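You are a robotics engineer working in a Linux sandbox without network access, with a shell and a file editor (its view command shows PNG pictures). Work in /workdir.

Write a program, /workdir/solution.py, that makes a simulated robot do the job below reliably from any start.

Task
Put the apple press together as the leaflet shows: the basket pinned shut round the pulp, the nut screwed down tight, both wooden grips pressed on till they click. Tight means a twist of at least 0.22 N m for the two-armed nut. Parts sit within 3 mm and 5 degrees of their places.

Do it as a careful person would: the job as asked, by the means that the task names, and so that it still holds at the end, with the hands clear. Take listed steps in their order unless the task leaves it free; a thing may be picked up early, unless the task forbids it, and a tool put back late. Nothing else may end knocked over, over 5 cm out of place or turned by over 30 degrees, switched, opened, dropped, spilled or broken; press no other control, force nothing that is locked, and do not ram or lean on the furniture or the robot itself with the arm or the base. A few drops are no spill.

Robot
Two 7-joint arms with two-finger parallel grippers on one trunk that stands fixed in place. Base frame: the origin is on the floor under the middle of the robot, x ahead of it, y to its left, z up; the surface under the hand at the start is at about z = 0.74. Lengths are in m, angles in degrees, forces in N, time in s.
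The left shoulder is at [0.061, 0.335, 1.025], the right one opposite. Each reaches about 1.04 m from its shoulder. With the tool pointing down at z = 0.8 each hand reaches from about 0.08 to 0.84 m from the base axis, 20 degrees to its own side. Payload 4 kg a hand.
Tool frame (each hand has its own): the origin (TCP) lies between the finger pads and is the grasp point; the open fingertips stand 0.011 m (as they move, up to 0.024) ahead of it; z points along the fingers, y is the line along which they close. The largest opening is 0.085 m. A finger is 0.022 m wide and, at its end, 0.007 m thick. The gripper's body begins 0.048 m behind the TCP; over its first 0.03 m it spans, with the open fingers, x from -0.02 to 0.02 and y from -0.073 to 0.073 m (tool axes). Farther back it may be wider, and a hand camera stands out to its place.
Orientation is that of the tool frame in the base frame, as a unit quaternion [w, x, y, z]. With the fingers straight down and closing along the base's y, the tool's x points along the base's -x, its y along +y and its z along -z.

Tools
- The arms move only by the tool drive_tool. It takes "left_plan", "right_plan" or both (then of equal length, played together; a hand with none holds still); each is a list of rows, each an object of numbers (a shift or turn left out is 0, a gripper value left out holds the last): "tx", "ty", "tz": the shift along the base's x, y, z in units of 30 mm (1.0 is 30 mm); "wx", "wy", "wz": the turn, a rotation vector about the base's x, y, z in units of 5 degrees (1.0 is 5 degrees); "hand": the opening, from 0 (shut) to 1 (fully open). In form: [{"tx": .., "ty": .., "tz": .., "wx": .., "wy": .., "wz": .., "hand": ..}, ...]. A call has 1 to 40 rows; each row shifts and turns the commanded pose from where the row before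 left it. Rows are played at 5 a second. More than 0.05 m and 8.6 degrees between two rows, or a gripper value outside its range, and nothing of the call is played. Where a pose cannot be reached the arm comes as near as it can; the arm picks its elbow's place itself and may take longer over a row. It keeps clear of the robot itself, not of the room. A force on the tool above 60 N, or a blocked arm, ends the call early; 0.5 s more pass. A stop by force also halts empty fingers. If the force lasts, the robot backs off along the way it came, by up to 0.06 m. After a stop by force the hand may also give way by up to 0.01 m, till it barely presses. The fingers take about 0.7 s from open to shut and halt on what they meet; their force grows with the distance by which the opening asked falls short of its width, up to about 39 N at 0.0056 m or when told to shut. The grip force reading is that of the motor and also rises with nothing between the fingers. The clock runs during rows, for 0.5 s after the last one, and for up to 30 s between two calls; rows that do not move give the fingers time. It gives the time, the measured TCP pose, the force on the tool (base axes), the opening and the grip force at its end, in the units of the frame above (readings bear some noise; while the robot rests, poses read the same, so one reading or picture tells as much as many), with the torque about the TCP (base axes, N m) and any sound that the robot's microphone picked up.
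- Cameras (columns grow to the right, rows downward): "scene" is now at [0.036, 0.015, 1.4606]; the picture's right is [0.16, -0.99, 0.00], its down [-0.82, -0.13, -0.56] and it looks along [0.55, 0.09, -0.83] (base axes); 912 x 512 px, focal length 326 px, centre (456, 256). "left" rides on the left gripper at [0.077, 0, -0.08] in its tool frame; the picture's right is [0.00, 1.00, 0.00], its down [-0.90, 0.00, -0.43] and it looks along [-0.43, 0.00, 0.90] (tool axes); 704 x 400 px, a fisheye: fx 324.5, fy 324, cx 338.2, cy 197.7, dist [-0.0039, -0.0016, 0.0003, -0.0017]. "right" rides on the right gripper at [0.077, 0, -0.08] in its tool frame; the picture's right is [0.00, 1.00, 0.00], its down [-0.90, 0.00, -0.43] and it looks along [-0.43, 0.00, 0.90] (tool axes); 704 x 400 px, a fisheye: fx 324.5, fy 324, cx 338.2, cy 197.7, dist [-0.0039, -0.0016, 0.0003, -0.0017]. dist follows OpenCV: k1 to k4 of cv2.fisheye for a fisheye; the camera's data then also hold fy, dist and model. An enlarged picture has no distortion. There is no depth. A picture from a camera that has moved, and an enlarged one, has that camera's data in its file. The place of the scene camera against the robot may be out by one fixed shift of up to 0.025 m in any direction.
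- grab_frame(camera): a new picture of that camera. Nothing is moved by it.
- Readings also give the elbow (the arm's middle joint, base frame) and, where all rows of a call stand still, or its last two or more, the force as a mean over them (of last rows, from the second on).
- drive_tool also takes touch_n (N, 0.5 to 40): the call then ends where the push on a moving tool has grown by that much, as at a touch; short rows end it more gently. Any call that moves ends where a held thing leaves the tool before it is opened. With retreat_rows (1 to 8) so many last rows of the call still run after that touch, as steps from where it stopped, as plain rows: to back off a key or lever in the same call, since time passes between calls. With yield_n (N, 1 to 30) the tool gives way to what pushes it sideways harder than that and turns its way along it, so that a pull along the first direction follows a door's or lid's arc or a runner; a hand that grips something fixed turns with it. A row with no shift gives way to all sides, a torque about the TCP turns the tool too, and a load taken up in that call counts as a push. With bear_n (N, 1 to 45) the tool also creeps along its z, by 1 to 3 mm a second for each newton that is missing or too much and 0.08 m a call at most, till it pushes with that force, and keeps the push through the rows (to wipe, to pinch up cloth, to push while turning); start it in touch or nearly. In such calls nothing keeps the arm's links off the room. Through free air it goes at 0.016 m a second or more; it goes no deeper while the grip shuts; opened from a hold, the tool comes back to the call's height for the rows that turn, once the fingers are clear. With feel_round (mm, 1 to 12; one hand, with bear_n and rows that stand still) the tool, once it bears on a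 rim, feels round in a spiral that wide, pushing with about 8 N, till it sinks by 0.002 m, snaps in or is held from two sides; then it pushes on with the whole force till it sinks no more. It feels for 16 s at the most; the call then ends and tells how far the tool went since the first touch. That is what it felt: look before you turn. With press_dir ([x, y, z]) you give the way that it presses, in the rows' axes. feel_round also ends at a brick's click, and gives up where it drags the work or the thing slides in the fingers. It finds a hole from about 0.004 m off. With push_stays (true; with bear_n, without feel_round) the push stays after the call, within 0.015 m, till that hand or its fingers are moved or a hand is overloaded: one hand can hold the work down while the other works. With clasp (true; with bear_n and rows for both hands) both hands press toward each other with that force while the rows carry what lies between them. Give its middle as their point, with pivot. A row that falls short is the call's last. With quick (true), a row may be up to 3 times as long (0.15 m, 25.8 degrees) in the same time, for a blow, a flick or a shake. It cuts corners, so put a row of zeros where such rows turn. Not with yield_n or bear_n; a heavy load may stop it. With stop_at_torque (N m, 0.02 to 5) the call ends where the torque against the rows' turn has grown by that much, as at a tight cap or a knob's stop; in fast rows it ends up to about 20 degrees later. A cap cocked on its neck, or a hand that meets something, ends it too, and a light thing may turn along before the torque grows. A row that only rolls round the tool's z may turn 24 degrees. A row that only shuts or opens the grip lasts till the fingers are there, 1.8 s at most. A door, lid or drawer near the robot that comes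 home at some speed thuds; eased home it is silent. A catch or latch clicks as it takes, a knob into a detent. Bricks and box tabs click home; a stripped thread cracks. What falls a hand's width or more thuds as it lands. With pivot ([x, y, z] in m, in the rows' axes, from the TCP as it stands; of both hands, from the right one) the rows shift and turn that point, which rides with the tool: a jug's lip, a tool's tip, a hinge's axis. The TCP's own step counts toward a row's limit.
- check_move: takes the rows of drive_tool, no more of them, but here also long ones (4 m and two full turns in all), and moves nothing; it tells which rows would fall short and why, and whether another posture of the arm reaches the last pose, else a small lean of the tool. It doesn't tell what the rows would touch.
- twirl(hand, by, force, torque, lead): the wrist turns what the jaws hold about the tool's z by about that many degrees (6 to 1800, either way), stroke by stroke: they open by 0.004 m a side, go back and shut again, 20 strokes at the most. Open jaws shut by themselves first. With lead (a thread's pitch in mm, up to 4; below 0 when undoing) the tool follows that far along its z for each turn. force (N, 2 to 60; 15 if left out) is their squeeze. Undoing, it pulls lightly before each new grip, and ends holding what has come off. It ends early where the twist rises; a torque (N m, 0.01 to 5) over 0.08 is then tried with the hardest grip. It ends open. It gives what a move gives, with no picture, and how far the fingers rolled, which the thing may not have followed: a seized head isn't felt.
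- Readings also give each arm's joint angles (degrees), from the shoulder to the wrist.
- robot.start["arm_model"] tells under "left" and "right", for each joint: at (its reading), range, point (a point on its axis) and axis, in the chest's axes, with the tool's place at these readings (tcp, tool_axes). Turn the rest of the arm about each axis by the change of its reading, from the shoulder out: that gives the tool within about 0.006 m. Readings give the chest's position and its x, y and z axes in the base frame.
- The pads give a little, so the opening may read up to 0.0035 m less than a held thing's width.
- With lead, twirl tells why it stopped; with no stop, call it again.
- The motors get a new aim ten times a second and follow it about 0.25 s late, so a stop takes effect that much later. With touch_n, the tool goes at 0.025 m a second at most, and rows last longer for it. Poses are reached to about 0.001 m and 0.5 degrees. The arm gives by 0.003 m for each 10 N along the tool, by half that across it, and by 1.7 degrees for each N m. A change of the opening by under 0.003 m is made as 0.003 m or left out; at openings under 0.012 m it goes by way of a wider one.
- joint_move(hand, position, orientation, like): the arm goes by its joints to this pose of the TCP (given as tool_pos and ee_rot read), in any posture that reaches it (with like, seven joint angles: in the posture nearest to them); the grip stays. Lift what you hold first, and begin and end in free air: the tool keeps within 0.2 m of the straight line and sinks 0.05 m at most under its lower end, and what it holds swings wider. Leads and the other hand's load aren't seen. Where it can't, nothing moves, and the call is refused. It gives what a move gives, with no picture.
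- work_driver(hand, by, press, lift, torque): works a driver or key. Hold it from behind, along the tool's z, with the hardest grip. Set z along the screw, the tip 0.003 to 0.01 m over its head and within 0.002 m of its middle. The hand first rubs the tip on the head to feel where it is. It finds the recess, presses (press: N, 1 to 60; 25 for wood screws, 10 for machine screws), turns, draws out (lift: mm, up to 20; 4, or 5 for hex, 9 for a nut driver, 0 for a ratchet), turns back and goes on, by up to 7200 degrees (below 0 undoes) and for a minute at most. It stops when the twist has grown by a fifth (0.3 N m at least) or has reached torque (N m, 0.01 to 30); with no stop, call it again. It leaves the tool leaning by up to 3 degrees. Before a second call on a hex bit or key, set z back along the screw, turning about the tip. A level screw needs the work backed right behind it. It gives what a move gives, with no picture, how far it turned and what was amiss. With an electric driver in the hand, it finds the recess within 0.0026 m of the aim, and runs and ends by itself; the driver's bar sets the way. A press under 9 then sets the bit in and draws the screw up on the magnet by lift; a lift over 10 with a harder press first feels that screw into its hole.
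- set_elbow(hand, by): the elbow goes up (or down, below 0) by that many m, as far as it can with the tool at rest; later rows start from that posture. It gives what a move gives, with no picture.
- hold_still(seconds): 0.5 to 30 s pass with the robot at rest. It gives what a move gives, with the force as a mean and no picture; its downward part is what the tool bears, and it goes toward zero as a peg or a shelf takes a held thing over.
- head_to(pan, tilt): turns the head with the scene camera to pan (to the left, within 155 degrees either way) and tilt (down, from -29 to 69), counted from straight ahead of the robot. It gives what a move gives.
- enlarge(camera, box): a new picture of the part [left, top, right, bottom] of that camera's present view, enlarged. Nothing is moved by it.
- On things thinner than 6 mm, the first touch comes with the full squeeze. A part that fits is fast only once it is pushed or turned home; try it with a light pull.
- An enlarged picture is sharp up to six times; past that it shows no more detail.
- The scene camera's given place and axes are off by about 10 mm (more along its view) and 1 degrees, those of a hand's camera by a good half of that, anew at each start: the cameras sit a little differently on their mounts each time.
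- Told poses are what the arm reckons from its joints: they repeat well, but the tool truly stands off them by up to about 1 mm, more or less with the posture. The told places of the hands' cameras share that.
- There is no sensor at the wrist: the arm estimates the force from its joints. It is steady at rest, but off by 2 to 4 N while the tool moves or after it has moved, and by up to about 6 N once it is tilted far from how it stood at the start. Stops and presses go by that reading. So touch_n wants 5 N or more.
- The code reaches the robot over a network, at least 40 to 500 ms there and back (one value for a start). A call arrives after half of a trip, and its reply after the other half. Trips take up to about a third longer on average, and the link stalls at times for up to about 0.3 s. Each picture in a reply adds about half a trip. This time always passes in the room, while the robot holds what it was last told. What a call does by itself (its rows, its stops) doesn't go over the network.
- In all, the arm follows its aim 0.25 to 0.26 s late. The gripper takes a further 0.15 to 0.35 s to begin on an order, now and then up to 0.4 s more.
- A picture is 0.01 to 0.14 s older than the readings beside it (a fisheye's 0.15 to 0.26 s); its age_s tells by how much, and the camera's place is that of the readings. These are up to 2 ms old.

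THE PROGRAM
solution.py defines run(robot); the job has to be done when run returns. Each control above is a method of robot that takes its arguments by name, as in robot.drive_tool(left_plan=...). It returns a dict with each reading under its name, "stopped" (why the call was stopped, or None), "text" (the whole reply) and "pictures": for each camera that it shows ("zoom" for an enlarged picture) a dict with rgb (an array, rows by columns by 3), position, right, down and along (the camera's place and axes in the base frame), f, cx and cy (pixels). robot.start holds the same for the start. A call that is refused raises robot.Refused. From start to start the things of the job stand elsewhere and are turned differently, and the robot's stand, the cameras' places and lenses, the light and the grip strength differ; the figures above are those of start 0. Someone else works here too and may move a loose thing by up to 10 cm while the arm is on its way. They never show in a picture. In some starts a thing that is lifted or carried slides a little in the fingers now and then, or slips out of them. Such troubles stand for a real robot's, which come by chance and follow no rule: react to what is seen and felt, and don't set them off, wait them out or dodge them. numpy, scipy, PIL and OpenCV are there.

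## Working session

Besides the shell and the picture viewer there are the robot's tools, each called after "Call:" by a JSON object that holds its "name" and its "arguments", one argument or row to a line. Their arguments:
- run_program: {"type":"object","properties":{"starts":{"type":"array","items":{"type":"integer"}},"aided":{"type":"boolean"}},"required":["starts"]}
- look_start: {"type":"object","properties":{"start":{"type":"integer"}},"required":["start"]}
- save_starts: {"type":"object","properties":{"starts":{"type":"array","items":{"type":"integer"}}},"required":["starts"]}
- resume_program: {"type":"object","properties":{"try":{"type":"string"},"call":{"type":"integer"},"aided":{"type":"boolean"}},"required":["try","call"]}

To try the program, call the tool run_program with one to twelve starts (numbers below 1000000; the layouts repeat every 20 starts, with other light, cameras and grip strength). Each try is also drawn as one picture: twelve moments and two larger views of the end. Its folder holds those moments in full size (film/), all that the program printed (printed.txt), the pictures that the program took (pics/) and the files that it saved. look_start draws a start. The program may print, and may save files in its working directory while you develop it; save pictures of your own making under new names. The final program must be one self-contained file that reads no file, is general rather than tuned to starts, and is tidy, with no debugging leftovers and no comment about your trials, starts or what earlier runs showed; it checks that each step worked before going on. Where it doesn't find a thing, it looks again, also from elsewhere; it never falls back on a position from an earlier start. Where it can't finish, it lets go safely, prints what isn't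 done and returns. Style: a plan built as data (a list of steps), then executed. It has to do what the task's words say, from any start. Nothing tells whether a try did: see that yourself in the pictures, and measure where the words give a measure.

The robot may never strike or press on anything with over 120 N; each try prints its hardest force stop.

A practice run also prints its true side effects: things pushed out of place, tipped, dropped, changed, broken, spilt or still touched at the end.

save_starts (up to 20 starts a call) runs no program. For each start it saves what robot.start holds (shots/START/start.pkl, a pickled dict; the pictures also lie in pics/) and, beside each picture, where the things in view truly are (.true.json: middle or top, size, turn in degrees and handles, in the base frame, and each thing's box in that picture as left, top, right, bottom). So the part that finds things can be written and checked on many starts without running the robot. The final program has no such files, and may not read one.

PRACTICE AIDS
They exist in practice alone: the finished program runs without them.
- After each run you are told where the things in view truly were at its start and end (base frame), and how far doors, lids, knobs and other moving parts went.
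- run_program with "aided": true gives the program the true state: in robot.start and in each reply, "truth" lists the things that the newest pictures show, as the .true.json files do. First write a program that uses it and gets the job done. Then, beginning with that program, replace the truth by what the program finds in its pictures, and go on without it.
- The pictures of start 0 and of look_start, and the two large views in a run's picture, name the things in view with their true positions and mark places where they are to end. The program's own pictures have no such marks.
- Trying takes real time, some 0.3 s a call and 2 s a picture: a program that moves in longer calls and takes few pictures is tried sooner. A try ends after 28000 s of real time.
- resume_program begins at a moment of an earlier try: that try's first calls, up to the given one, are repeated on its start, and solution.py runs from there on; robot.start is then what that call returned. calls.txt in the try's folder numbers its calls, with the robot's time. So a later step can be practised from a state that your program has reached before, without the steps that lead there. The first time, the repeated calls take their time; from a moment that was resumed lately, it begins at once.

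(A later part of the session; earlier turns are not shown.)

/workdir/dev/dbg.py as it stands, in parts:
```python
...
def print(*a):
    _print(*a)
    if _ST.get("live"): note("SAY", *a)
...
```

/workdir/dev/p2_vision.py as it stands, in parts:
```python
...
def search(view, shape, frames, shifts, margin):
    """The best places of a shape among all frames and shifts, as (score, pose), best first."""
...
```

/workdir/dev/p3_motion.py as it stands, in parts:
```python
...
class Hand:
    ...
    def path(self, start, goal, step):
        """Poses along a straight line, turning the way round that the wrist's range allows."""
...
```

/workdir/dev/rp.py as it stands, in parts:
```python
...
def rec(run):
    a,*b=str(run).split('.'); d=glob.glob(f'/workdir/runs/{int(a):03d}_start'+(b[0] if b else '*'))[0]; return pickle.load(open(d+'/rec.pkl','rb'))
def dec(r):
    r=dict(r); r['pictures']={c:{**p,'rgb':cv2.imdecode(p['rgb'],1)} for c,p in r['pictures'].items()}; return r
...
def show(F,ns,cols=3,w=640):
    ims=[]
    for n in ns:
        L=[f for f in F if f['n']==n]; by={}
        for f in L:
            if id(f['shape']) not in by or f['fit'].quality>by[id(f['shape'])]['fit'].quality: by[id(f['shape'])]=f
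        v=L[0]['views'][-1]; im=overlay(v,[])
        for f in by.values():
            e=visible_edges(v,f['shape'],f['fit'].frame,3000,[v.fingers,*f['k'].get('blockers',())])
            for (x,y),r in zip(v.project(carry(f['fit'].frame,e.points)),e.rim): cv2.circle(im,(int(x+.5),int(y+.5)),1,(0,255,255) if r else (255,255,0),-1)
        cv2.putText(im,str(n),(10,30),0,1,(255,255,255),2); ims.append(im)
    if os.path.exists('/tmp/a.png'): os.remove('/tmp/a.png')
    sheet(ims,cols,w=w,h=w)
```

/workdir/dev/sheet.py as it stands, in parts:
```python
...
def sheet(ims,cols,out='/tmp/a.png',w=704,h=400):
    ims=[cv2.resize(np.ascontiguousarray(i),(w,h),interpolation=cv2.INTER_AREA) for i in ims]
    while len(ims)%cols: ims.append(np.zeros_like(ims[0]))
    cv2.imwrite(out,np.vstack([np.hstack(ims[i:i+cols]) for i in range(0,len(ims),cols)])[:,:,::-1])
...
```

Call:
{"name": "run_program", "arguments": {
  "starts": [20,21,22,23,24,25,26,28,29,30,31,33],
  "aided": true
}}

```text
start 20: the program ran to its end; ended at 1107 s after 460 calls; force stops 0; side effects: none; picture: runs/018_start20/film.png
truly, at the start (base frame, m): iron press pan middle [0.515, 0.115, 0.83], turned -103.0 degrees; basket half with black eyes middle [0.586, 0.346, 0.783], turned -56.0 degrees; basket half with red eyes middle [0.391, 0.338, 0.783], turned 71.0 degrees; pressing disc middle [0.608, -0.074, 0.756], turned -81.0 degrees; thick steel washer middle [0.383, -0.198, 0.744], turned -112.0 degrees; brass-headed pin middle [0.452, 0.5, 0.771], turned -84.0 degrees; dark spacer block middle [0.406, -0.069, 0.747], turned -63.0 degrees; brass-headed pin middle [0.598, 0.518, 0.771], turned -84.0 degrees; dark spacer block middle [0.491, -0.094, 0.747], turned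 -72.0 degrees; two-armed nut middle [0.326, -0.141, 0.76], turned -93.0 degrees; wooden grip middle [0.477, -0.251, 0.761], turned -78.0 degrees; wooden grip middle [0.674, -0.283, 0.761], turned -125.0 degrees
truly, at the end (base frame, m): iron press pan middle [0.516, 0.116, 0.83], turned -106.0 degrees; basket half with black eyes middle [0.556, 0.106, 0.813], turned -105.0 degrees; basket half with red eyes middle [0.501, 0.121, 0.813], turned 75.0 degrees; pressing disc middle [0.529, 0.111, 0.846], turned 26.0 degrees; thick steel washer middle [0.529, 0.112, 0.896], turned -111.0 degrees; brass-headed pin middle [0.508, 0.036, 0.838], turned 163.0 degrees; dark spacer block middle [0.529, 0.112, 0.884], turned -44.0 degrees; brass-headed pin middle [0.549, 0.191, 0.838], turned 95.0 degrees; dark spacer block middle [0.529, 0.112, 0.869], turned -51.0 degrees; two-armed nut middle [0.529, 0.112, 0.92], turned -61.0 degrees; wooden grip middle [0.503, 0.158, 0.941], turned -153.0 degrees; wooden grip middle [0.554, 0.067, 0.941], turned -133.0 degrees; pin holder middle [0.451, 0.5, 0.758], turned -84.0 degrees; pin holder middle [0.598, 0.518, 0.758], turned -84.0 degrees
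Setback: the black-eyed half slipped out of the fingers.
Setback: the red-eyed half slipped out of the fingers.
Setback: the first pin slipped out of the fingers.
Setback: the second pin slipped out of the fingers.
Setback: the washer slipped out of the fingers.
Setback: the first grip slipped out of the fingers.
The press is put together.

start 21: the program ran to its end; ended at 290 s after 123 calls; force stops 0; side effects: none; picture: runs/018_start21/film.png
truly, at the start (base frame, m): iron press pan middle [0.433, 0.087, 0.83], turned -92.0 degrees; basket half with black eyes middle [0.586, 0.322, 0.783], turned -106.0 degrees; basket half with red eyes middle [0.359, 0.367, 0.783], turned 106.0 degrees; pressing disc middle [0.591, -0.088, 0.756], turned -90.0 degrees; thick steel washer middle [0.411, -0.263, 0.744], turned -121.0 degrees; brass-headed pin middle [0.47, 0.403, 0.771], turned -105.0 degrees; dark spacer block middle [0.454, -0.057, 0.747], turned -81.0 degrees; brass-headed pin middle [0.445, 0.514, 0.771], turned -105.0 degrees; dark spacer block middle [0.396, -0.136, 0.747], turned -78.0 degrees; two-armed nut middle [0.314, -0.128, 0.76], turned -82.0 degrees; wooden grip middle [0.649, -0.19, 0.761], turned -107.0 degrees; wooden grip middle [0.476, -0.255, 0.761], turned -65.0 degrees; pin holder middle [0.47, 0.403, 0.758], turned -105.0 degrees; leaflet middle [0.811, 0.092, 0.873], turned -76.0 degrees
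truly, at the end (base frame, m): iron press pan middle [0.433, 0.087, 0.83], turned -92.0 degrees; basket half with black eyes middle [0.475, 0.086, 0.813], turned -91.0 degrees; basket half with red eyes middle [0.309, 0.239, 0.775], turned 104.0 degrees; pressing disc middle [0.591, -0.088, 0.756], turned -90.0 degrees; thick steel washer middle [0.411, -0.263, 0.744], turned -121.0 degrees; brass-headed pin middle [0.47, 0.403, 0.771], turned -105.0 degrees; dark spacer block middle [0.454, -0.057, 0.747], turned -81.0 degrees; brass-headed pin middle [0.445, 0.514, 0.771], turned -105.0 degrees; dark spacer block middle [0.396, -0.136, 0.747], turned -78.0 degrees; two-armed nut middle [0.314, -0.128, 0.76], turned -82.0 degrees; wooden grip middle [0.649, -0.19, 0.761], turned -107.0 degrees; wooden grip middle [0.476, -0.255, 0.761], turned -65.0 degrees; pin holder middle [0.445, 0.514, 0.758], turned -105.0 degrees; pin holder middle [0.47, 0.403, 0.758], turned -105.0 degrees
Setback: the black-eyed half slipped out of the fingers.
Setback: the red-eyed half slipped out of the fingers.
Setback: the right arm was stopped on its way.
Setback: the right arm was stopped on its way.
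Setback: the right arm was stopped on its way.
Setback: the right arm was stopped on its way.
Setback: the right arm was stopped on its way.
Not done: set the red-eyed half at the spout; pin one side of the basket; pin the other side of the basket; lay the disc on the pulp; put on the first spacer; put on the second spacer; put on the washer; set the nut on the thread; screw the nut down tight; set the first grip on its stud; press the first grip home; set the second grip on its stud; press the second grip home.

start 22: the program ran to its end; ended at 418 s after 168 calls; force stops 0; side effects: none; picture: runs/018_start22/film.png
truly, at the start (base frame, m): iron press pan middle [0.419, 0.096, 0.83], turned -65.0 degrees; basket half with black eyes middle [0.553, 0.342, 0.783], turned -84.0 degrees; basket half with red eyes middle [0.44, 0.334, 0.783], turned 87.0 degrees; pressing disc middle [0.547, -0.102, 0.756], turned -87.0 degrees; thick steel washer middle [0.396, -0.259, 0.744], turned -102.0 degrees; brass-headed pin middle [0.455, 0.513, 0.771], turned -96.0 degrees; dark spacer block middle [0.45, -0.07, 0.747], turned -90.0 degrees; brass-headed pin middle [0.675, 0.402, 0.771], turned -99.0 degrees; dark spacer block middle [0.449, -0.168, 0.747], turned -97.0 degrees; two-armed nut middle [0.369, -0.123, 0.76], turned -110.0 degrees; wooden grip middle [0.622, -0.225, 0.761], turned -78.0 degrees; wooden grip middle [0.667, -0.278, 0.761], turned -53.0 degrees; leaflet middle [0.739, 0.125, 0.873], turned -91.0 degrees
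truly, at the end (base frame, m): iron press pan middle [0.419, 0.096, 0.83], turned -65.0 degrees; basket half with black eyes middle [0.458, 0.113, 0.813], turned -66.0 degrees; basket half with red eyes middle [0.406, 0.089, 0.813], turned 115.0 degrees; pressing disc middle [0.547, -0.102, 0.756], turned -87.0 degrees; thick steel washer middle [0.396, -0.259, 0.744], turned -102.0 degrees; brass-headed pin middle [0.466, 0.028, 0.838], turned -38.0 degrees; dark spacer block middle [0.45, -0.07, 0.747], turned -90.0 degrees; brass-headed pin middle [0.365, 0.186, 0.747], turned 100.0 degrees; dark spacer block middle [0.449, -0.168, 0.747], turned -97.0 degrees; two-armed nut middle [0.369, -0.123, 0.76], turned -110.0 degrees; wooden grip middle [0.622, -0.225, 0.761], turned -78.0 degrees; wooden grip middle [0.667, -0.278, 0.761], turned -53.0 degrees; pin holder middle [0.455, 0.514, 0.758], turned -96.0 degrees
Setback: the first pin slipped out of the fingers.
Setback: the second pin slipped out of the fingers.
Setback: the fingers can't get at the second pin.
Setback: the fingers can't get at the second pin.
Setback: the fingers can't get at the second pin.
Setback: the fingers can't get at the second pin.
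Setback: the fingers can't get at the second pin.
Not done: pin the other side of the basket; lay the disc on the pulp; put on the first spacer; put on the second spacer; put on the washer; set the nut on the thread; screw the nut down tight; set the first grip on its stud; press the first grip home; set the second grip on its stud; press the second grip home.

start 23: the program ran to its end; ended at 384 s after 126 calls; force stops 0; side effects: none; picture: runs/018_start23/film.png
truly, at the start (base frame, m): iron press pan middle [0.537, 0.101, 0.83], turned -106.0 degrees; basket half with black eyes middle [0.517, 0.34, 0.783], turned -91.0 degrees; basket half with red eyes middle [0.352, 0.274, 0.783], turned 87.0 degrees; pressing disc middle [0.62, -0.103, 0.756], turned -109.0 degrees; thick steel washer middle [0.47, -0.239, 0.744], turned -57.0 degrees; brass-headed pin middle [0.412, 0.478, 0.771], turned -53.0 degrees; dark spacer block middle [0.489, -0.062, 0.747], turned -72.0 degrees; brass-headed pin middle [0.627, 0.366, 0.771], turned -85.0 degrees; dark spacer block middle [0.405, -0.107, 0.747], turned -68.0 degrees; two-armed nut middle [0.329, -0.134, 0.76], turned -93.0 degrees; wooden grip middle [0.54, -0.207, 0.761], turned -107.0 degrees; wooden grip middle [0.492, -0.167, 0.761], turned -54.0 degrees
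truly, at the end (base frame, m): iron press pan middle [0.537, 0.101, 0.83], turned -106.0 degrees; basket half with black eyes middle [0.629, 0.262, 0.775], turned -93.0 degrees; basket half with red eyes middle [0.352, 0.274, 0.783], turned 87.0 degrees; pressing disc middle [0.62, -0.103, 0.756], turned -109.0 degrees; thick steel washer middle [0.47, -0.239, 0.744], turned -57.0 degrees; brass-headed pin middle [0.412, 0.478, 0.771], turned -53.0 degrees; dark spacer block middle [0.489, -0.062, 0.747], turned -72.0 degrees; brass-headed pin middle [0.627, 0.367, 0.771], turned -86.0 degrees; dark spacer block middle [0.405, -0.107, 0.747], turned -68.0 degrees; two-armed nut middle [0.329, -0.134, 0.76], turned -93.0 degrees; wooden grip middle [0.54, -0.207, 0.761], turned -107.0 degrees; wooden grip middle [0.492, -0.167, 0.761], turned -54.0 degrees; pin holder middle [0.412, 0.478, 0.758], turned -53.0 degrees
Setback: the black-eyed half slipped out of the fingers.
Setback: the fingers can't get at the black-eyed half.
Setback: the fingers can't get at the black-eyed half.
Setback: the fingers can't get at the black-eyed half.
Setback: the fingers can't get at the black-eyed half.
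Setback: the black-eyed half is nowhere to be seen.
Not done: set the black-eyed half at the back; set the red-eyed half at the spout; pin one side of the basket; pin the other side of the basket; lay the disc on the pulp; put on the first spacer; put on the second spacer; put on the washer; set the nut on the thread; screw the nut down tight; set the first grip on its stud; press the first grip home; set the second grip on its stud; press the second grip home.

start 24: the program ran to its end; ended at 434 s after 183 calls; force stops 0; side effects: press disc is still touched; picture: runs/018_start24/film.png
truly, at the start (base frame, m): iron press pan middle [0.517, 0.098, 0.83], turned -109.0 degrees; basket half with black eyes middle [0.655, 0.327, 0.783], turned -76.0 degrees; basket half with red eyes middle [0.474, 0.347, 0.783], turned 98.0 degrees; pressing disc middle [0.599, -0.111, 0.756], turned -85.0 degrees; thick steel washer middle [0.44, -0.236, 0.744], turned -82.0 degrees; brass-headed pin middle [0.35, 0.441, 0.771], turned -117.0 degrees; dark spacer block middle [0.334, -0.027, 0.747], turned -86.0 degrees; brass-headed pin middle [0.502, 0.508, 0.771], turned -120.0 degrees; dark spacer block middle [0.456, -0.162, 0.747], turned -67.0 degrees; two-armed nut middle [0.369, -0.157, 0.76], turned -109.0 degrees; wooden grip middle [0.534, -0.236, 0.761], turned -101.0 degrees; wooden grip middle [0.537, -0.308, 0.761], turned -97.0 degrees
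truly, at the end (base frame, m): iron press pan middle [0.517, 0.098, 0.83], turned -109.0 degrees; basket half with black eyes middle [0.556, 0.084, 0.813], turned -109.0 degrees; basket half with red eyes middle [0.503, 0.103, 0.813], turned 71.0 degrees; pressing disc middle [0.601, -0.088, 0.776], turned -79.0 degrees; thick steel washer middle [0.44, -0.236, 0.744], turned -82.0 degrees; brass-headed pin middle [0.503, 0.017, 0.838], turned 120.0 degrees; dark spacer block middle [0.334, -0.027, 0.747], turned -86.0 degrees; brass-headed pin middle [0.556, 0.17, 0.838], turned -54.0 degrees; dark spacer block middle [0.456, -0.162, 0.747], turned -67.0 degrees; two-armed nut middle [0.369, -0.157, 0.76], turned -109.0 degrees; wooden grip middle [0.534, -0.236, 0.761], turned -101.0 degrees; wooden grip middle [0.537, -0.308, 0.761], turned -97.0 degrees; leaflet middle [0.828, 0.158, 0.873], turned -90.0 degrees
Setback: the second pin slipped out of the fingers.
Setback: the disc slipped out of the fingers.
Setback: the fingers missed the disc.
Setback: the left arm was stopped on its way.
Setback: the left arm was stopped on its way.
Setback: the left arm was stopped on its way.
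Setback: the left arm was stopped on its way.
Setback: the left arm was stopped on its way.
Setback: the left arm was stopped on its way.
Setback: the left arm was stopped on its way.
Setback: the left arm was stopped on its way.
Setback: the left arm was stopped on its way.
Setback: the left arm was stopped on its way.
Not done: lay the disc on the pulp; put on the first spacer; put on the second spacer; put on the washer; set the nut on the thread; screw the nut down tight; set the first grip on its stud; press the first grip home; set the second grip on its stud; press the second grip home.

start 25: the program ran to its end; ended at 220 s after 83 calls; force stops 0; side effects: none; picture: runs/018_start25/film.png
truly, at the start (base frame, m): iron press pan middle [0.508, 0.085, 0.83], turned -86.0 degrees; basket half with black eyes middle [0.58, 0.302, 0.783], turned -101.0 degrees; basket half with red eyes middle [0.381, 0.332, 0.783], turned 61.0 degrees; pressing disc middle [0.543, -0.143, 0.756], turned -90.0 degrees; thick steel washer middle [0.425, -0.266, 0.744], turned -86.0 degrees; brass-headed pin middle [0.369, 0.473, 0.771], turned -77.0 degrees; dark spacer block middle [0.442, -0.062, 0.747], turned -101.0 degrees; brass-headed pin middle [0.553, 0.504, 0.771], turned -109.0 degrees; dark spacer block middle [0.398, -0.149, 0.747], turned -76.0 degrees; two-armed nut middle [0.302, -0.066, 0.76], turned -99.0 degrees; wooden grip middle [0.667, -0.198, 0.761], turned -85.0 degrees; wooden grip middle [0.476, -0.243, 0.761], turned -122.0 degrees; leaflet middle [0.807, 0.191, 0.873], turned -104.0 degrees; pin holder middle [0.553, 0.504, 0.758], turned -109.0 degrees; pin holder middle [0.369, 0.473, 0.758], turned -77.0 degrees
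truly, at the end (base frame, m): iron press pan middle [0.508, 0.085, 0.83], turned -86.0 degrees; basket half with black eyes middle [0.671, 0.24, 0.775], turned -102.0 degrees; basket half with red eyes middle [0.381, 0.332, 0.783], turned 61.0 degrees; pressing disc middle [0.543, -0.143, 0.756], turned -90.0 degrees; thick steel washer middle [0.425, -0.266, 0.744], turned -86.0 degrees; brass-headed pin middle [0.369, 0.473, 0.771], turned -77.0 degrees; dark spacer block middle [0.442, -0.062, 0.747], turned -101.0 degrees; brass-headed pin middle [0.553, 0.504, 0.771], turned -109.0 degrees; dark spacer block middle [0.398, -0.149, 0.747], turned -76.0 degrees; two-armed nut middle [0.302, -0.066, 0.76], turned -99.0 degrees; wooden grip middle [0.667, -0.198, 0.761], turned -85.0 degrees; wooden grip middle [0.476, -0.243, 0.761], turned -122.0 degrees; pin holder middle [0.369, 0.473, 0.758], turned -77.0 degrees; pin holder middle [0.553, 0.504, 0.758], turned -109.0 degrees
Setback: the black-eyed half slipped out of the fingers.
Setback: the fingers can't get at the black-eyed half.
Setback: the fingers can't get at the black-eyed half.
Setback: the fingers can't get at the black-eyed half.
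Setback: the fingers can't get at the black-eyed half.
Setback: the fingers can't get at the black-eyed half.
Not done: set the black-eyed half at the back; set the red-eyed half at the spout; pin one side of the basket; pin the other side of the basket; lay the disc on the pulp; put on the first spacer; put on the second spacer; put on the washer; set the nut on the thread; screw the nut down tight; set the first grip on its stud; press the first grip home; set the second grip on its stud; press the second grip home.

start 26: the program ran to its end; ended at 460 s after 216 calls; force stops 0; side effects: none; picture: runs/018_start26/film.png
truly, at the start (base frame, m): iron press pan middle [0.444, 0.064, 0.83], turned -88.0 degrees; basket half with black eyes middle [0.567, 0.305, 0.783], turned -93.0 degrees; basket half with red eyes middle [0.34, 0.278, 0.783], turned 85.0 degrees; pressing disc middle [0.569, -0.127, 0.756], turned -109.0 degrees; thick steel washer middle [0.436, -0.218, 0.744], turned -108.0 degrees; brass-headed pin middle [0.484, 0.428, 0.771], turned -89.0 degrees; dark spacer block middle [0.441, -0.073, 0.747], turned -97.0 degrees; brass-headed pin middle [0.417, 0.501, 0.771], turned -104.0 degrees; dark spacer block middle [0.433, -0.149, 0.747], turned -101.0 degrees; two-armed nut middle [0.359, -0.168, 0.76], turned -85.0 degrees; wooden grip middle [0.589, -0.259, 0.761], turned -118.0 degrees; wooden grip middle [0.497, -0.302, 0.761], turned -111.0 degrees
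truly, at the end (base frame, m): iron press pan middle [0.444, 0.064, 0.83], turned -88.0 degrees; basket half with black eyes middle [0.485, 0.065, 0.813], turned -88.0 degrees; basket half with red eyes middle [0.429, 0.063, 0.813], turned 92.0 degrees; pressing disc middle [0.457, 0.064, 0.846], turned 147.0 degrees; thick steel washer middle [0.436, -0.218, 0.744], turned -108.0 degrees; brass-headed pin middle [0.459, -0.017, 0.838], turned -179.0 degrees; dark spacer block middle [0.441, -0.072, 0.747], turned -97.0 degrees; brass-headed pin middle [0.455, 0.143, 0.838], turned 163.0 degrees; dark spacer block middle [0.436, -0.115, 0.756], turned -114.0 degrees; two-armed nut middle [0.359, -0.168, 0.76], turned -85.0 degrees; wooden grip middle [0.589, -0.259, 0.761], turned -118.0 degrees; wooden grip middle [0.497, -0.302, 0.761], turned -111.0 degrees; pin holder middle [0.417, 0.501, 0.758], turned -104.0 degrees; pin holder middle [0.484, 0.428, 0.758], turned -89.0 degrees
Setback: the second pin slipped out of the fingers.
Setback: the disc slipped out of the fingers.
Setback: the first spacer slipped out of the fingers.
Setback: the first spacer isn't where it was.
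Setback: the first spacer isn't where it was.
Setback: the first spacer isn't where it was.
Setback: the first spacer isn't where it was.
Setback: the first spacer isn't where it was.
Not done: put on the first spacer; put on the second spacer; put on the washer; set the nut on the thread; screw the nut down tight; set the first grip on its stud; press the first grip home; set the second grip on its stud; press the second grip home.

start 28: the program ran to its end; ended at 756 s after 370 calls; force stops 0; side effects: none; picture: runs/018_start28/film.png
truly, at the start (base frame, m): iron press pan middle [0.47, 0.122, 0.83], turned -91.0 degrees; basket half with black eyes middle [0.591, 0.351, 0.783], turned -86.0 degrees; basket half with red eyes middle [0.372, 0.319, 0.783], turned 95.0 degrees; pressing disc middle [0.545, -0.09, 0.756], turned -88.0 degrees; thick steel washer middle [0.419, -0.211, 0.744], turned -90.0 degrees; brass-headed pin middle [0.465, 0.526, 0.771], turned -121.0 degrees; dark spacer block middle [0.415, -0.062, 0.747], turned -74.0 degrees; brass-headed pin middle [0.553, 0.511, 0.771], turned -111.0 degrees; dark spacer block middle [0.435, -0.149, 0.747], turned -92.0 degrees; two-armed nut middle [0.293, -0.126, 0.76], turned -88.0 degrees; wooden grip middle [0.485, -0.275, 0.761], turned -105.0 degrees; wooden grip middle [0.548, -0.21, 0.761], turned -72.0 degrees
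truly, at the end (base frame, m): iron press pan middle [0.47, 0.122, 0.83], turned -91.0 degrees; basket half with black eyes middle [0.512, 0.121, 0.813], turned -91.0 degrees; basket half with red eyes middle [0.455, 0.121, 0.813], turned 90.0 degrees; pressing disc middle [0.545, -0.09, 0.756], turned -88.0 degrees; thick steel washer middle [0.419, -0.211, 0.744], turned -90.0 degrees; brass-headed pin middle [0.465, 0.526, 0.771], turned -121.0 degrees; dark spacer block middle [0.415, -0.062, 0.747], turned -74.0 degrees; brass-headed pin middle [0.517, 0.346, 0.767], turned 74.0 degrees; dark spacer block middle [0.435, -0.149, 0.747], turned -92.0 degrees; two-armed nut middle [0.293, -0.126, 0.76], turned -88.0 degrees; wooden grip middle [0.485, -0.275, 0.761], turned -105.0 degrees; wooden grip middle [0.548, -0.21, 0.761], turned -72.0 degrees; pin holder middle [0.465, 0.526, 0.758], turned -121.0 degrees; pin holder middle [0.553, 0.511, 0.758], turned -111.0 degrees
Setback: the black-eyed half isn't where it was.
Setback: the black-eyed half slipped out of the fingers.
Setback: the first pin slipped out of the fingers.
Setback: the first pin is nowhere to be seen.
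Setback: the first pin is nowhere to be seen.
Setback: the first pin is nowhere to be seen.
Setback: the first pin is nowhere to be seen.
Setback: the first pin is nowhere to be seen.
Not done: pin one side of the basket; pin the other side of the basket; lay the disc on the pulp; put on the first spacer; put on the second spacer; put on the washer; set the nut on the thread; screw the nut down tight; set the first grip on its stud; press the first grip home; set the second grip on its stud; press the second grip home.

start 29: the program ran to its end; ended at 526 s after 211 calls; force stops 0; side effects: none; picture: runs/018_start29/film.png
truly, at the start (base frame, m): iron press pan middle [0.479, 0.092, 0.83], turned -83.0 degrees; basket half with black eyes middle [0.601, 0.352, 0.783], turned -79.0 degrees; basket half with red eyes middle [0.4, 0.339, 0.783], turned 51.0 degrees; pressing disc middle [0.582, -0.123, 0.756], turned -91.0 degrees; thick steel washer middle [0.343, -0.214, 0.744], turned -110.0 degrees; brass-headed pin middle [0.372, 0.516, 0.771], turned -103.0 degrees; dark spacer block middle [0.39, -0.068, 0.747], turned -85.0 degrees; brass-headed pin middle [0.645, 0.509, 0.771], turned -74.0 degrees; dark spacer block middle [0.462, -0.159, 0.747], turned -106.0 degrees; two-armed nut middle [0.3, -0.022, 0.76], turned -97.0 degrees; wooden grip middle [0.551, -0.229, 0.761], turned -121.0 degrees; wooden grip middle [0.548, -0.288, 0.761], turned -88.0 degrees
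truly, at the end (base frame, m): iron press pan middle [0.479, 0.092, 0.83], turned -83.0 degrees; basket half with black eyes middle [0.521, 0.097, 0.813], turned -83.0 degrees; basket half with red eyes middle [0.464, 0.09, 0.813], turned 97.0 degrees; pressing disc middle [0.582, -0.123, 0.756], turned -91.0 degrees; thick steel washer middle [0.343, -0.214, 0.744], turned -110.0 degrees; brass-headed pin middle [0.523, 0.301, 0.747], turned 90.0 degrees; dark spacer block middle [0.39, -0.068, 0.747], turned -85.0 degrees; brass-headed pin middle [0.502, 0.014, 0.838], turned 146.0 degrees; dark spacer block middle [0.462, -0.159, 0.747], turned -106.0 degrees; two-armed nut middle [0.3, -0.022, 0.76], turned -97.0 degrees; wooden grip middle [0.551, -0.229, 0.761], turned -121.0 degrees; wooden grip middle [0.548, -0.288, 0.761], turned -88.0 degrees; pin holder middle [0.372, 0.515, 0.758], turned -103.0 degrees
Setback: the black-eyed half slipped out of the fingers.
Setback: the red-eyed half slipped out of the fingers.
Setback: the first pin slipped out of the fingers.
Setback: the second pin slipped out of the fingers.
Setback: the right arm was stopped on its way.
Setback: the right arm was stopped on its way.
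Setback: the right arm was stopped on its way.
Setback: the right arm was stopped on its way.
Setback: the right arm was stopped on its way.
Not done: pin the other side of the basket; lay the disc on the pulp; put on the first spacer; put on the second spacer; put on the washer; set the nut on the thread; screw the nut down tight; set the first grip on its stud; press the first grip home; set the second grip on its stud; press the second grip home.

start 30: the program ran to its end; ended at 1306 s after 541 calls; force stops 0; side effects: none; picture: runs/018_start30/film.png
truly, at the start (base frame, m): iron press pan middle [0.419, 0.083, 0.83], turned -79.0 degrees; basket half with black eyes middle [0.524, 0.339, 0.783], turned -76.0 degrees; basket half with red eyes middle [0.349, 0.343, 0.783], turned 104.0 degrees; pressing disc middle [0.567, -0.133, 0.756], turned -85.0 degrees; thick steel washer middle [0.442, -0.257, 0.744], turned -96.0 degrees; brass-headed pin middle [0.412, 0.515, 0.771], turned -100.0 degrees; dark spacer block middle [0.449, -0.075, 0.747], turned -87.0 degrees; brass-headed pin middle [0.585, 0.509, 0.771], turned -78.0 degrees; dark spacer block middle [0.455, -0.158, 0.747], turned -96.0 degrees; two-armed nut middle [0.357, -0.145, 0.76], turned -127.0 degrees; wooden grip middle [0.588, -0.238, 0.761], turned -65.0 degrees; wooden grip middle [0.555, -0.332, 0.761], turned -118.0 degrees
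truly, at the end (base frame, m): iron press pan middle [0.406, 0.147, 0.83], turned -79.0 degrees; basket half with black eyes middle [0.446, 0.157, 0.813], turned -79.0 degrees; basket half with red eyes middle [0.391, 0.145, 0.813], turned 102.0 degrees; pressing disc middle [0.419, 0.15, 0.846], turned -17.0 degrees; thick steel washer middle [0.419, 0.151, 0.896], turned -15.0 degrees; brass-headed pin middle [0.402, 0.23, 0.838], turned 168.0 degrees; dark spacer block middle [0.419, 0.151, 0.884], turned -74.0 degrees; brass-headed pin middle [0.435, 0.073, 0.838], turned 179.0 degrees; dark spacer block middle [0.419, 0.151, 0.869], turned -69.0 degrees; two-armed nut middle [0.419, 0.15, 0.92], turned -138.0 degrees; wooden grip middle [0.38, 0.115, 0.941], turned -48.0 degrees; wooden grip middle [0.458, 0.185, 0.941], turned 41.0 degrees; pin holder middle [0.412, 0.515, 0.758], turned -100.0 degrees; pin holder middle [0.585, 0.509, 0.758], turned -78.0 degrees
Setback: the pictures of the right camera don't agree on the pan.
Setback: the black-eyed half slipped out of the fingers.
Setback: the second pin slipped out of the fingers.
Setback: the disc slipped out of the fingers.
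Setback: the washer slipped out of the fingers.
Setback: the first grip slipped out of the fingers.
Setback: the second grip slipped out of the fingers.
The press is put together.

start 31: the program ran to its end; ended at 825 s after 219 calls; force stops 0; side effects: none; picture: runs/018_start31/film.png
truly, at the start (base frame, m): iron press pan middle [0.436, 0.118, 0.83], turned -79.0 degrees; basket half with black eyes middle [0.582, 0.336, 0.783], turned -103.0 degrees; basket half with red eyes middle [0.458, 0.346, 0.783], turned 85.0 degrees; pressing disc middle [0.569, -0.135, 0.756], turned -99.0 degrees; thick steel washer middle [0.445, -0.23, 0.744], turned -90.0 degrees; brass-headed pin middle [0.355, 0.468, 0.771], turned -115.0 degrees; dark spacer block middle [0.459, -0.049, 0.747], turned -88.0 degrees; brass-headed pin middle [0.638, 0.489, 0.771], turned -88.0 degrees; dark spacer block middle [0.459, -0.123, 0.747], turned -84.0 degrees; two-armed nut middle [0.36, -0.114, 0.76], turned -90.0 degrees; wooden grip middle [0.676, -0.177, 0.761], turned -129.0 degrees; wooden grip middle [0.59, -0.247, 0.761], turned -94.0 degrees; leaflet middle [0.785, 0.088, 0.873], turned -100.0 degrees; pin holder middle [0.355, 0.468, 0.758], turned -115.0 degrees; pin holder middle [0.638, 0.489, 0.758], turned -88.0 degrees
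truly, at the end (base frame, m): iron press pan middle [0.436, 0.118, 0.83], turned -79.0 degrees; basket half with black eyes middle [0.661, 0.273, 0.775], turned -93.0 degrees; basket half with red eyes middle [0.458, 0.346, 0.783], turned 85.0 degrees; pressing disc middle [0.569, -0.135, 0.756], turned -99.0 degrees; thick steel washer middle [0.445, -0.23, 0.744], turned -90.0 degrees; brass-headed pin middle [0.355, 0.468, 0.771], turned -115.0 degrees; dark spacer block middle [0.459, -0.049, 0.747], turned -88.0 degrees; brass-headed pin middle [0.638, 0.489, 0.771], turned -88.0 degrees; dark spacer block middle [0.459, -0.123, 0.747], turned -84.0 degrees; two-armed nut middle [0.36, -0.114, 0.76], turned -90.0 degrees; wooden grip middle [0.676, -0.177, 0.761], turned -129.0 degrees; wooden grip middle [0.59, -0.247, 0.761], turned -94.0 degrees; pin holder middle [0.355, 0.468, 0.758], turned -115.0 degrees
Setback: the black-eyed half slipped out of the fingers.
Setback: the black-eyed half is nowhere to be seen.
Setback: the black-eyed half is nowhere to be seen.
Setback: the black-eyed half is nowhere to be seen.
Setback: the fingers can't get at the black-eyed half.
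Setback: the fingers can't get at the black-eyed half.
Not done: set the black-eyed half at the back; set the red-eyed half at the spout; pin one side of the basket; pin the other side of the basket; lay the disc on the pulp; put on the first spacer; put on the second spacer; put on the washer; set the nut on the thread; screw the nut down tight; set the first grip on its stud; press the first grip home; set the second grip on its stud; press the second grip home.

start 33: the program ran to its end; ended at 1132 s after 485 calls; force stops 0; side effects: none; picture: runs/018_start33/film.png
truly, at the start (base frame, m): iron press pan middle [0.53, 0.088, 0.83], turned -94.0 degrees; basket half with black eyes middle [0.539, 0.343, 0.783], turned -113.0 degrees; basket half with red eyes middle [0.379, 0.351, 0.783], turned 86.0 degrees; pressing disc middle [0.561, -0.104, 0.756], turned -84.0 degrees; thick steel washer middle [0.4, -0.211, 0.744], turned -88.0 degrees; brass-headed pin middle [0.469, 0.515, 0.771], turned -118.0 degrees; dark spacer block middle [0.362, -0.021, 0.747], turned -100.0 degrees; brass-headed pin middle [0.656, 0.501, 0.771], turned -84.0 degrees; dark spacer block middle [0.399, -0.124, 0.747], turned -95.0 degrees; two-armed nut middle [0.325, -0.138, 0.76], turned -92.0 degrees; wooden grip middle [0.606, -0.236, 0.761], turned -76.0 degrees; wooden grip middle [0.653, -0.238, 0.761], turned -101.0 degrees
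truly, at the end (base frame, m): iron press pan middle [0.53, 0.089, 0.83], turned -94.0 degrees; basket half with black eyes middle [0.571, 0.085, 0.813], turned -95.0 degrees; basket half with red eyes middle [0.515, 0.089, 0.813], turned 86.0 degrees; pressing disc middle [0.544, 0.088, 0.846], turned -40.0 degrees; thick steel washer middle [0.544, 0.087, 0.896], turned -56.0 degrees; brass-headed pin middle [0.55, 0.167, 0.838], turned 112.0 degrees; dark spacer block middle [0.543, 0.087, 0.869], turned -122.0 degrees; brass-headed pin middle [0.537, 0.008, 0.838], turned -158.0 degrees; dark spacer block middle [0.543, 0.087, 0.884], turned 1.0 degrees; two-armed nut middle [0.544, 0.088, 0.92], turned -65.0 degrees; wooden grip middle [0.566, 0.041, 0.941], turned 82.0 degrees; wooden grip middle [0.521, 0.135, 0.941], turned -24.0 degrees; pin holder middle [0.469, 0.515, 0.758], turned -118.0 degrees
Setback: the black-eyed half slipped out of the fingers.
Setback: the first pin slipped out of the fingers.
Setback: the first spacer slipped out of the fingers.
Setback: the second spacer slipped out of the fingers.
Setback: the washer slipped out of the fingers.
Setback: the first grip slipped out of the fingers.
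Setback: the fingers can't get at the first grip.
Setback: the fingers can't get at the first grip.
Setback: the fingers can't get at the first grip.
Setback: the fingers can't get at the first grip.
The press is put together.
```

```bash
cd /workdir/dev; cat sheet.py; ls ../runs/018_start23/film | head -20; cat > ends.py <<'E'
from rp import *
# ends.py RUN.START:call ...  -> the pictures taken at (or last before) those calls
ims=[]
for a in sys.argv[1:]:
    run,n=a.split(':'); st,R=rec(run); n=min(int(n),len(R))
    while R[n-1][0]!='enlarge': n-=1
    im=dec(R[n-1][2])['pictures']['zoom']['rgb']; im=(255*(im/255.)**.75).astype(np.uint8).copy()
    cv2.putText(im,f'{run}:{n}',(10,40),0,1.2,(255,255,255),2); ims.append(im)
if os.path.exists('/tmp/a.png'): os.remove('/tmp/a.png')
sheet(ims,4,w=400,h=400)
E
for s in 21 22 23 24 25 26 28 29 31 33; do echo "== $s"; grep -E "CHAOS|TRUTH|SAY|accept.*True|> plan|reach" ../runs/018_start$s/log.txt | tac | awk '/CHAOS/{print; exit} {print}' | tac | grep -v "Not done" | head -9 | cut -c1-250 | sed 's/F \[.*\] w/w/; s/hand out of reach, approached as far as the arm can//'; done
```

```text
import sys,pickle,cv2,numpy as np,glob
def load(run):
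    return pickle.load(open(glob.glob(f'/workdir/runs/{int(run):03d}_*/shots.pkl')[0],'rb'))
def sheet(ims,cols,out='/tmp/a.png',w=704,h=400):
    ims=[cv2.resize(np.ascontiguousarray(i),(w,h),interpolation=cv2.INTER_AREA) for i in ims]
    while len(ims)%cols: ims.append(np.zeros_like(ims[0]))
    cv2.imwrite(out,np.vstack([np.hstack(ims[i:i+cols]) for i in range(0,len(ims),cols)])[:,:,::-1])
if __name__=='__main__':
    S=load(sys.argv[1]); idx=[int(i) for i in sys.argv[3].split(',')] if len(sys.argv)>3 else range(len(S))
    sheet([S[i]['rgb'] for i in idx],int(sys.argv[2]))
00_0s.png
01_22s.png
02_47s.png
03_77s.png
04_95s.png
05_116s.png
06_138s.png
07_177s.png
08_215s.png
09_279s.png
10_328s.png
11_384s.png
== 21
 241.6 CHAOS red-eyed half row 7 [383. 259. 879.] r 143
 245.4       TRUTH basket half with red eyes [309. 240. 776.] tilt 90 yaw 104.0 foot 0.725
 245.4 SAY Setback: the red-eyed half slipped out of the fingers.
 249.2   > accept red-eyed half True q 0.90 score 0.73 share 0.95 tilt 90 cpu 0.0
 249.2   > plan red-eyed half None cpu 0.0
 249.2   > plan red-eyed half ('right', 'pitch 45', 'wrist 121', 'strain 1.17') cpu 0.3
 273.0     #114 drive r [225.4 145.8 911.4] yaw -21.6 lean 36.8 w 0.0293 j7 34.4  ["right : row 29 (row 29: the arm would meet the robot's body; short by 0.012 m and 3.0 degrees)"
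 273.0 SAY Setback: the right arm was stopped on its way.
 273.0   > plan red-eyed half None cpu 0.0
== 22
 359.1 CHAOS second pin row 17 [454. 223. 894.] r 123
 365.3       TRUTH brass-headed pin [365. 186. 747.] tilt 90 yaw 100.0 foot 0.738
 365.3 SAY Setback: the second pin slipped out of the fingers.
 374.8   > accept second pin True q 0.95 score 0.72 share 0.87 tilt 90 cpu 0.0
 374.8   > plan second pin None cpu 0.1
 374.8   > plan second pin None cpu 0.1
 374.8 SAY Setback: the fingers can't get at the second pin.
 385.9   > accept second pin True q 0.88 score 0.81 share 0.97 tilt 90 cpu 0.0
 385.9   > plan second pin None cpu 0.1
== 23
 140.4 CHAOS black-eyed half row 5 [535. 273. 873.] r 137
 143.8       TRUTH basket half with black eyes [629. 265. 776.] tilt 90 yaw -93.0 foot 0.731
 143.8 SAY Setback: the black-eyed half slipped out of the fingers.
 148.1   > accept black-eyed half True q 0.93 score 0.76 share 1.00 tilt 90 cpu 0.1
 148.1   > plan black-eyed half None cpu 0.0
 148.1   > plan black-eyed half None cpu 0.0
 148.1 SAY Setback: the fingers can't get at the black-eyed half.
 167.8   > accept black-eyed half True q 0.98 score 0.69 share 1.00 tilt 90 cpu 0.0
 167.8   > plan black-eyed half None cpu 0.0
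== 24
 351.7 CHAOS disc row 8 [586. -72. 922.] r 175
 355.7       TRUTH pressing disc [585. -78. 756.] tilt 0 yaw -80.0 foot 0.74
 355.7 SAY Setback: the disc slipped out of the fingers.
 359.2   > accept disc True q 0.95 score 0.84 share 1.00 tilt 0 cpu 0.0
 359.2   > plan disc ('left', 'pitch 25', 'wrist -63', 'strain 0.07') cpu 0.1
 373.8   > accept disc True q 0.97 score 0.86 share 1.00 tilt 0 cpu 0.0
 378.8     #159 drive l [589.2 -62.1 795.6] yaw 80.8 lean 25.3 w 0.0601 j7 38.3 {'touch_n': 6} ['left : row 8 (row 8: joint 1 at its end (1 is at the shoulder); short by 0.006 m an
 380.9 SAY Setback: the fingers missed the disc.
 391.8   > accept disc True q 0.91 score 0.85 share 1.00 tilt 0 cpu 0.0
== 25
 117.7 CHAOS black-eyed half row 4 [577. 257. 875.] r 138
 120.9       TRUTH basket half with black eyes [671. 240. 775.] tilt 90 yaw -102.0 foot 0.723
 120.9 SAY Setback: the black-eyed half slipped out of the fingers.
 125.2   > accept black-eyed half True q 0.93 score 0.82 share 1.00 tilt 89 cpu 0.0
 125.2   > plan black-eyed half None cpu 0.0
 125.2   > plan black-eyed half None cpu 0.0
 125.2 SAY Setback: the fingers can't get at the black-eyed half.
 143.0   > accept black-eyed half True q 0.98 score 0.81 share 1.00 tilt 90 cpu 0.0
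 143.0   > plan black-eyed half None cpu 0.0
== 26
 391.3 CHAOS first spacer row 6 [ 438. -113.  874.] r 178
 395.4       TRUTH dark spacer block [ 436. -115.  756.] tilt 22 yaw -114.0 foot 0.738
 395.4 SAY Setback: the first spacer slipped out of the fingers.
 397.7   > accept first spacer True q 0.72 score 0.67 share 0.96 tilt 0 cpu 0.0
 397.7   > plan first spacer ('right', 'pitch 0', 'wrist 67', 'strain 0.11') cpu 0.1
 406.0 SAY Setback: the first spacer isn't where it was.
 410.6   > accept first spacer True q 0.76 score 0.68 share 0.95 tilt 0 cpu 0.0
 410.6   > plan first spacer ('right', 'pitch 0', 'wrist 68', 'strain 0.12') cpu 0.1
 418.2 SAY Setback: the first spacer isn't where it was.
== 28
 295.6 CHAOS first pin row 8 [528. 358. 827.] r 240
 299.6       TRUTH brass-headed pin [517. 346. 767.] tilt 180 yaw 74.0 foot 0.74
 299.6 SAY Setback: the first pin slipped out of the fingers.
 381.3       TRUTH cassia jar [ 883. -435.  795.] tilt 0 yaw -102.0 foot 0.74
 387.2 SAY Setback: the first pin is nowhere to be seen.
 482.2 SAY Setback: the first pin is nowhere to be seen.
 574.4 SAY Setback: the first pin is nowhere to be seen.
 661.9 SAY Setback: the first pin is nowhere to be seen.
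 751.0 SAY Setback: the first pin is nowhere to be seen.
== 29
 446.5 CHAOS second pin row 15 [449. 270. 861.] r 181
 451.9       TRUTH brass-headed pin [449. 248. 747.] tilt 90 yaw 173.0 foot 0.737
 451.9 SAY Setback: the second pin slipped out of the fingers.
 455.2   > accept second pin True q 0.98 score 0.89 share 1.00 tilt 90 cpu 0.0
 455.2   > plan second pin None cpu 0.1
 455.2   > plan second pin ('left', 'pitch 90', 'wrist 98', 'strain 0.37') cpu 0.1
 467.5   > accept second pin True q 0.96 score 0.86 share 1.00 tilt 88 cpu 0.0
 486.6       TRUTH brass-headed pin [523. 301. 747.] tilt 90 yaw 90.0 foot 0.737
 492.4   > accept second pin True q 0.92 score 0.96 share 1.00 tilt 90 cpu 0.0
== 31
 139.6 CHAOS black-eyed half row 6 [543. 265. 876.] r 133
 143.4       TRUTH basket half with black eyes [660. 260. 775.] tilt 90 yaw -93.0 foot 0.723
 143.4 SAY Setback: the black-eyed half slipped out of the fingers.
 147.7       TRUTH basket half with black eyes [661. 273. 775.] tilt 90 yaw -93.0 foot 0.723
 308.5       TRUTH cassia jar [ 883. -435.  795.] tilt 0 yaw -102.0 foot 0.74
 322.0 SAY Setback: the black-eyed half is nowhere to be seen.
 521.5 SAY Setback: the black-eyed half is nowhere to be seen.
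 699.3 SAY Setback: the black-eyed half is nowhere to be seen.
 768.8   > accept black-eyed half True q 0.69 score 0.82 share 1.00 tilt 90 cpu 0.0
== 33
 950.7 CHAOS first grip row 21 [576. -33. 983.] r 125
 957.1       TRUTH wooden grip [669. -31. 761.] tilt 142 yaw 176.0 foot 0.736
 957.1 SAY Setback: the first grip slipped out of the fingers.
 964.2   > accept first grip True q 0.70 score 0.58 share 0.63 tilt 89 cpu 0.0
 964.2   > plan first grip None cpu 0.1
 964.2   > plan first grip None cpu 0.1
 964.2 SAY Setback: the fingers can't get at the first grip.
 969.0   > accept first grip True q 0.74 score 0.57 share 0.56 tilt 97 cpu 0.0
 969.0   > plan first grip None cpu 0.1
```

```bash
cd /workdir/dev; python - <<'E'
from rp import *
import re
out=[]
for s in (21,22,23,24,26,28,31,33):
    L=open(f'/workdir/runs/018_start{s}/log.txt').read().split('\n'); i=max(j for j,l in enumerate(L) if 'CHAOS' in l)
    st,R=rec(f'18.{s}'); n=int(re.search(r'call (\d+)',[l for l in L[i:] if 'STEP' in l][0]).group(1))
    z=[j+1 for j in range(n,len(R)) if R[j][0]=='enlarge']; out.append(f'18.{s}:{z[0]}')
print(' '.join(out)); os.system('python ends.py '+' '.join(out))
E
```

```text
18.21:110 18.22:143 18.23:78 18.24:152 18.26:187 18.28:122 18.31:63 18.33:405
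```

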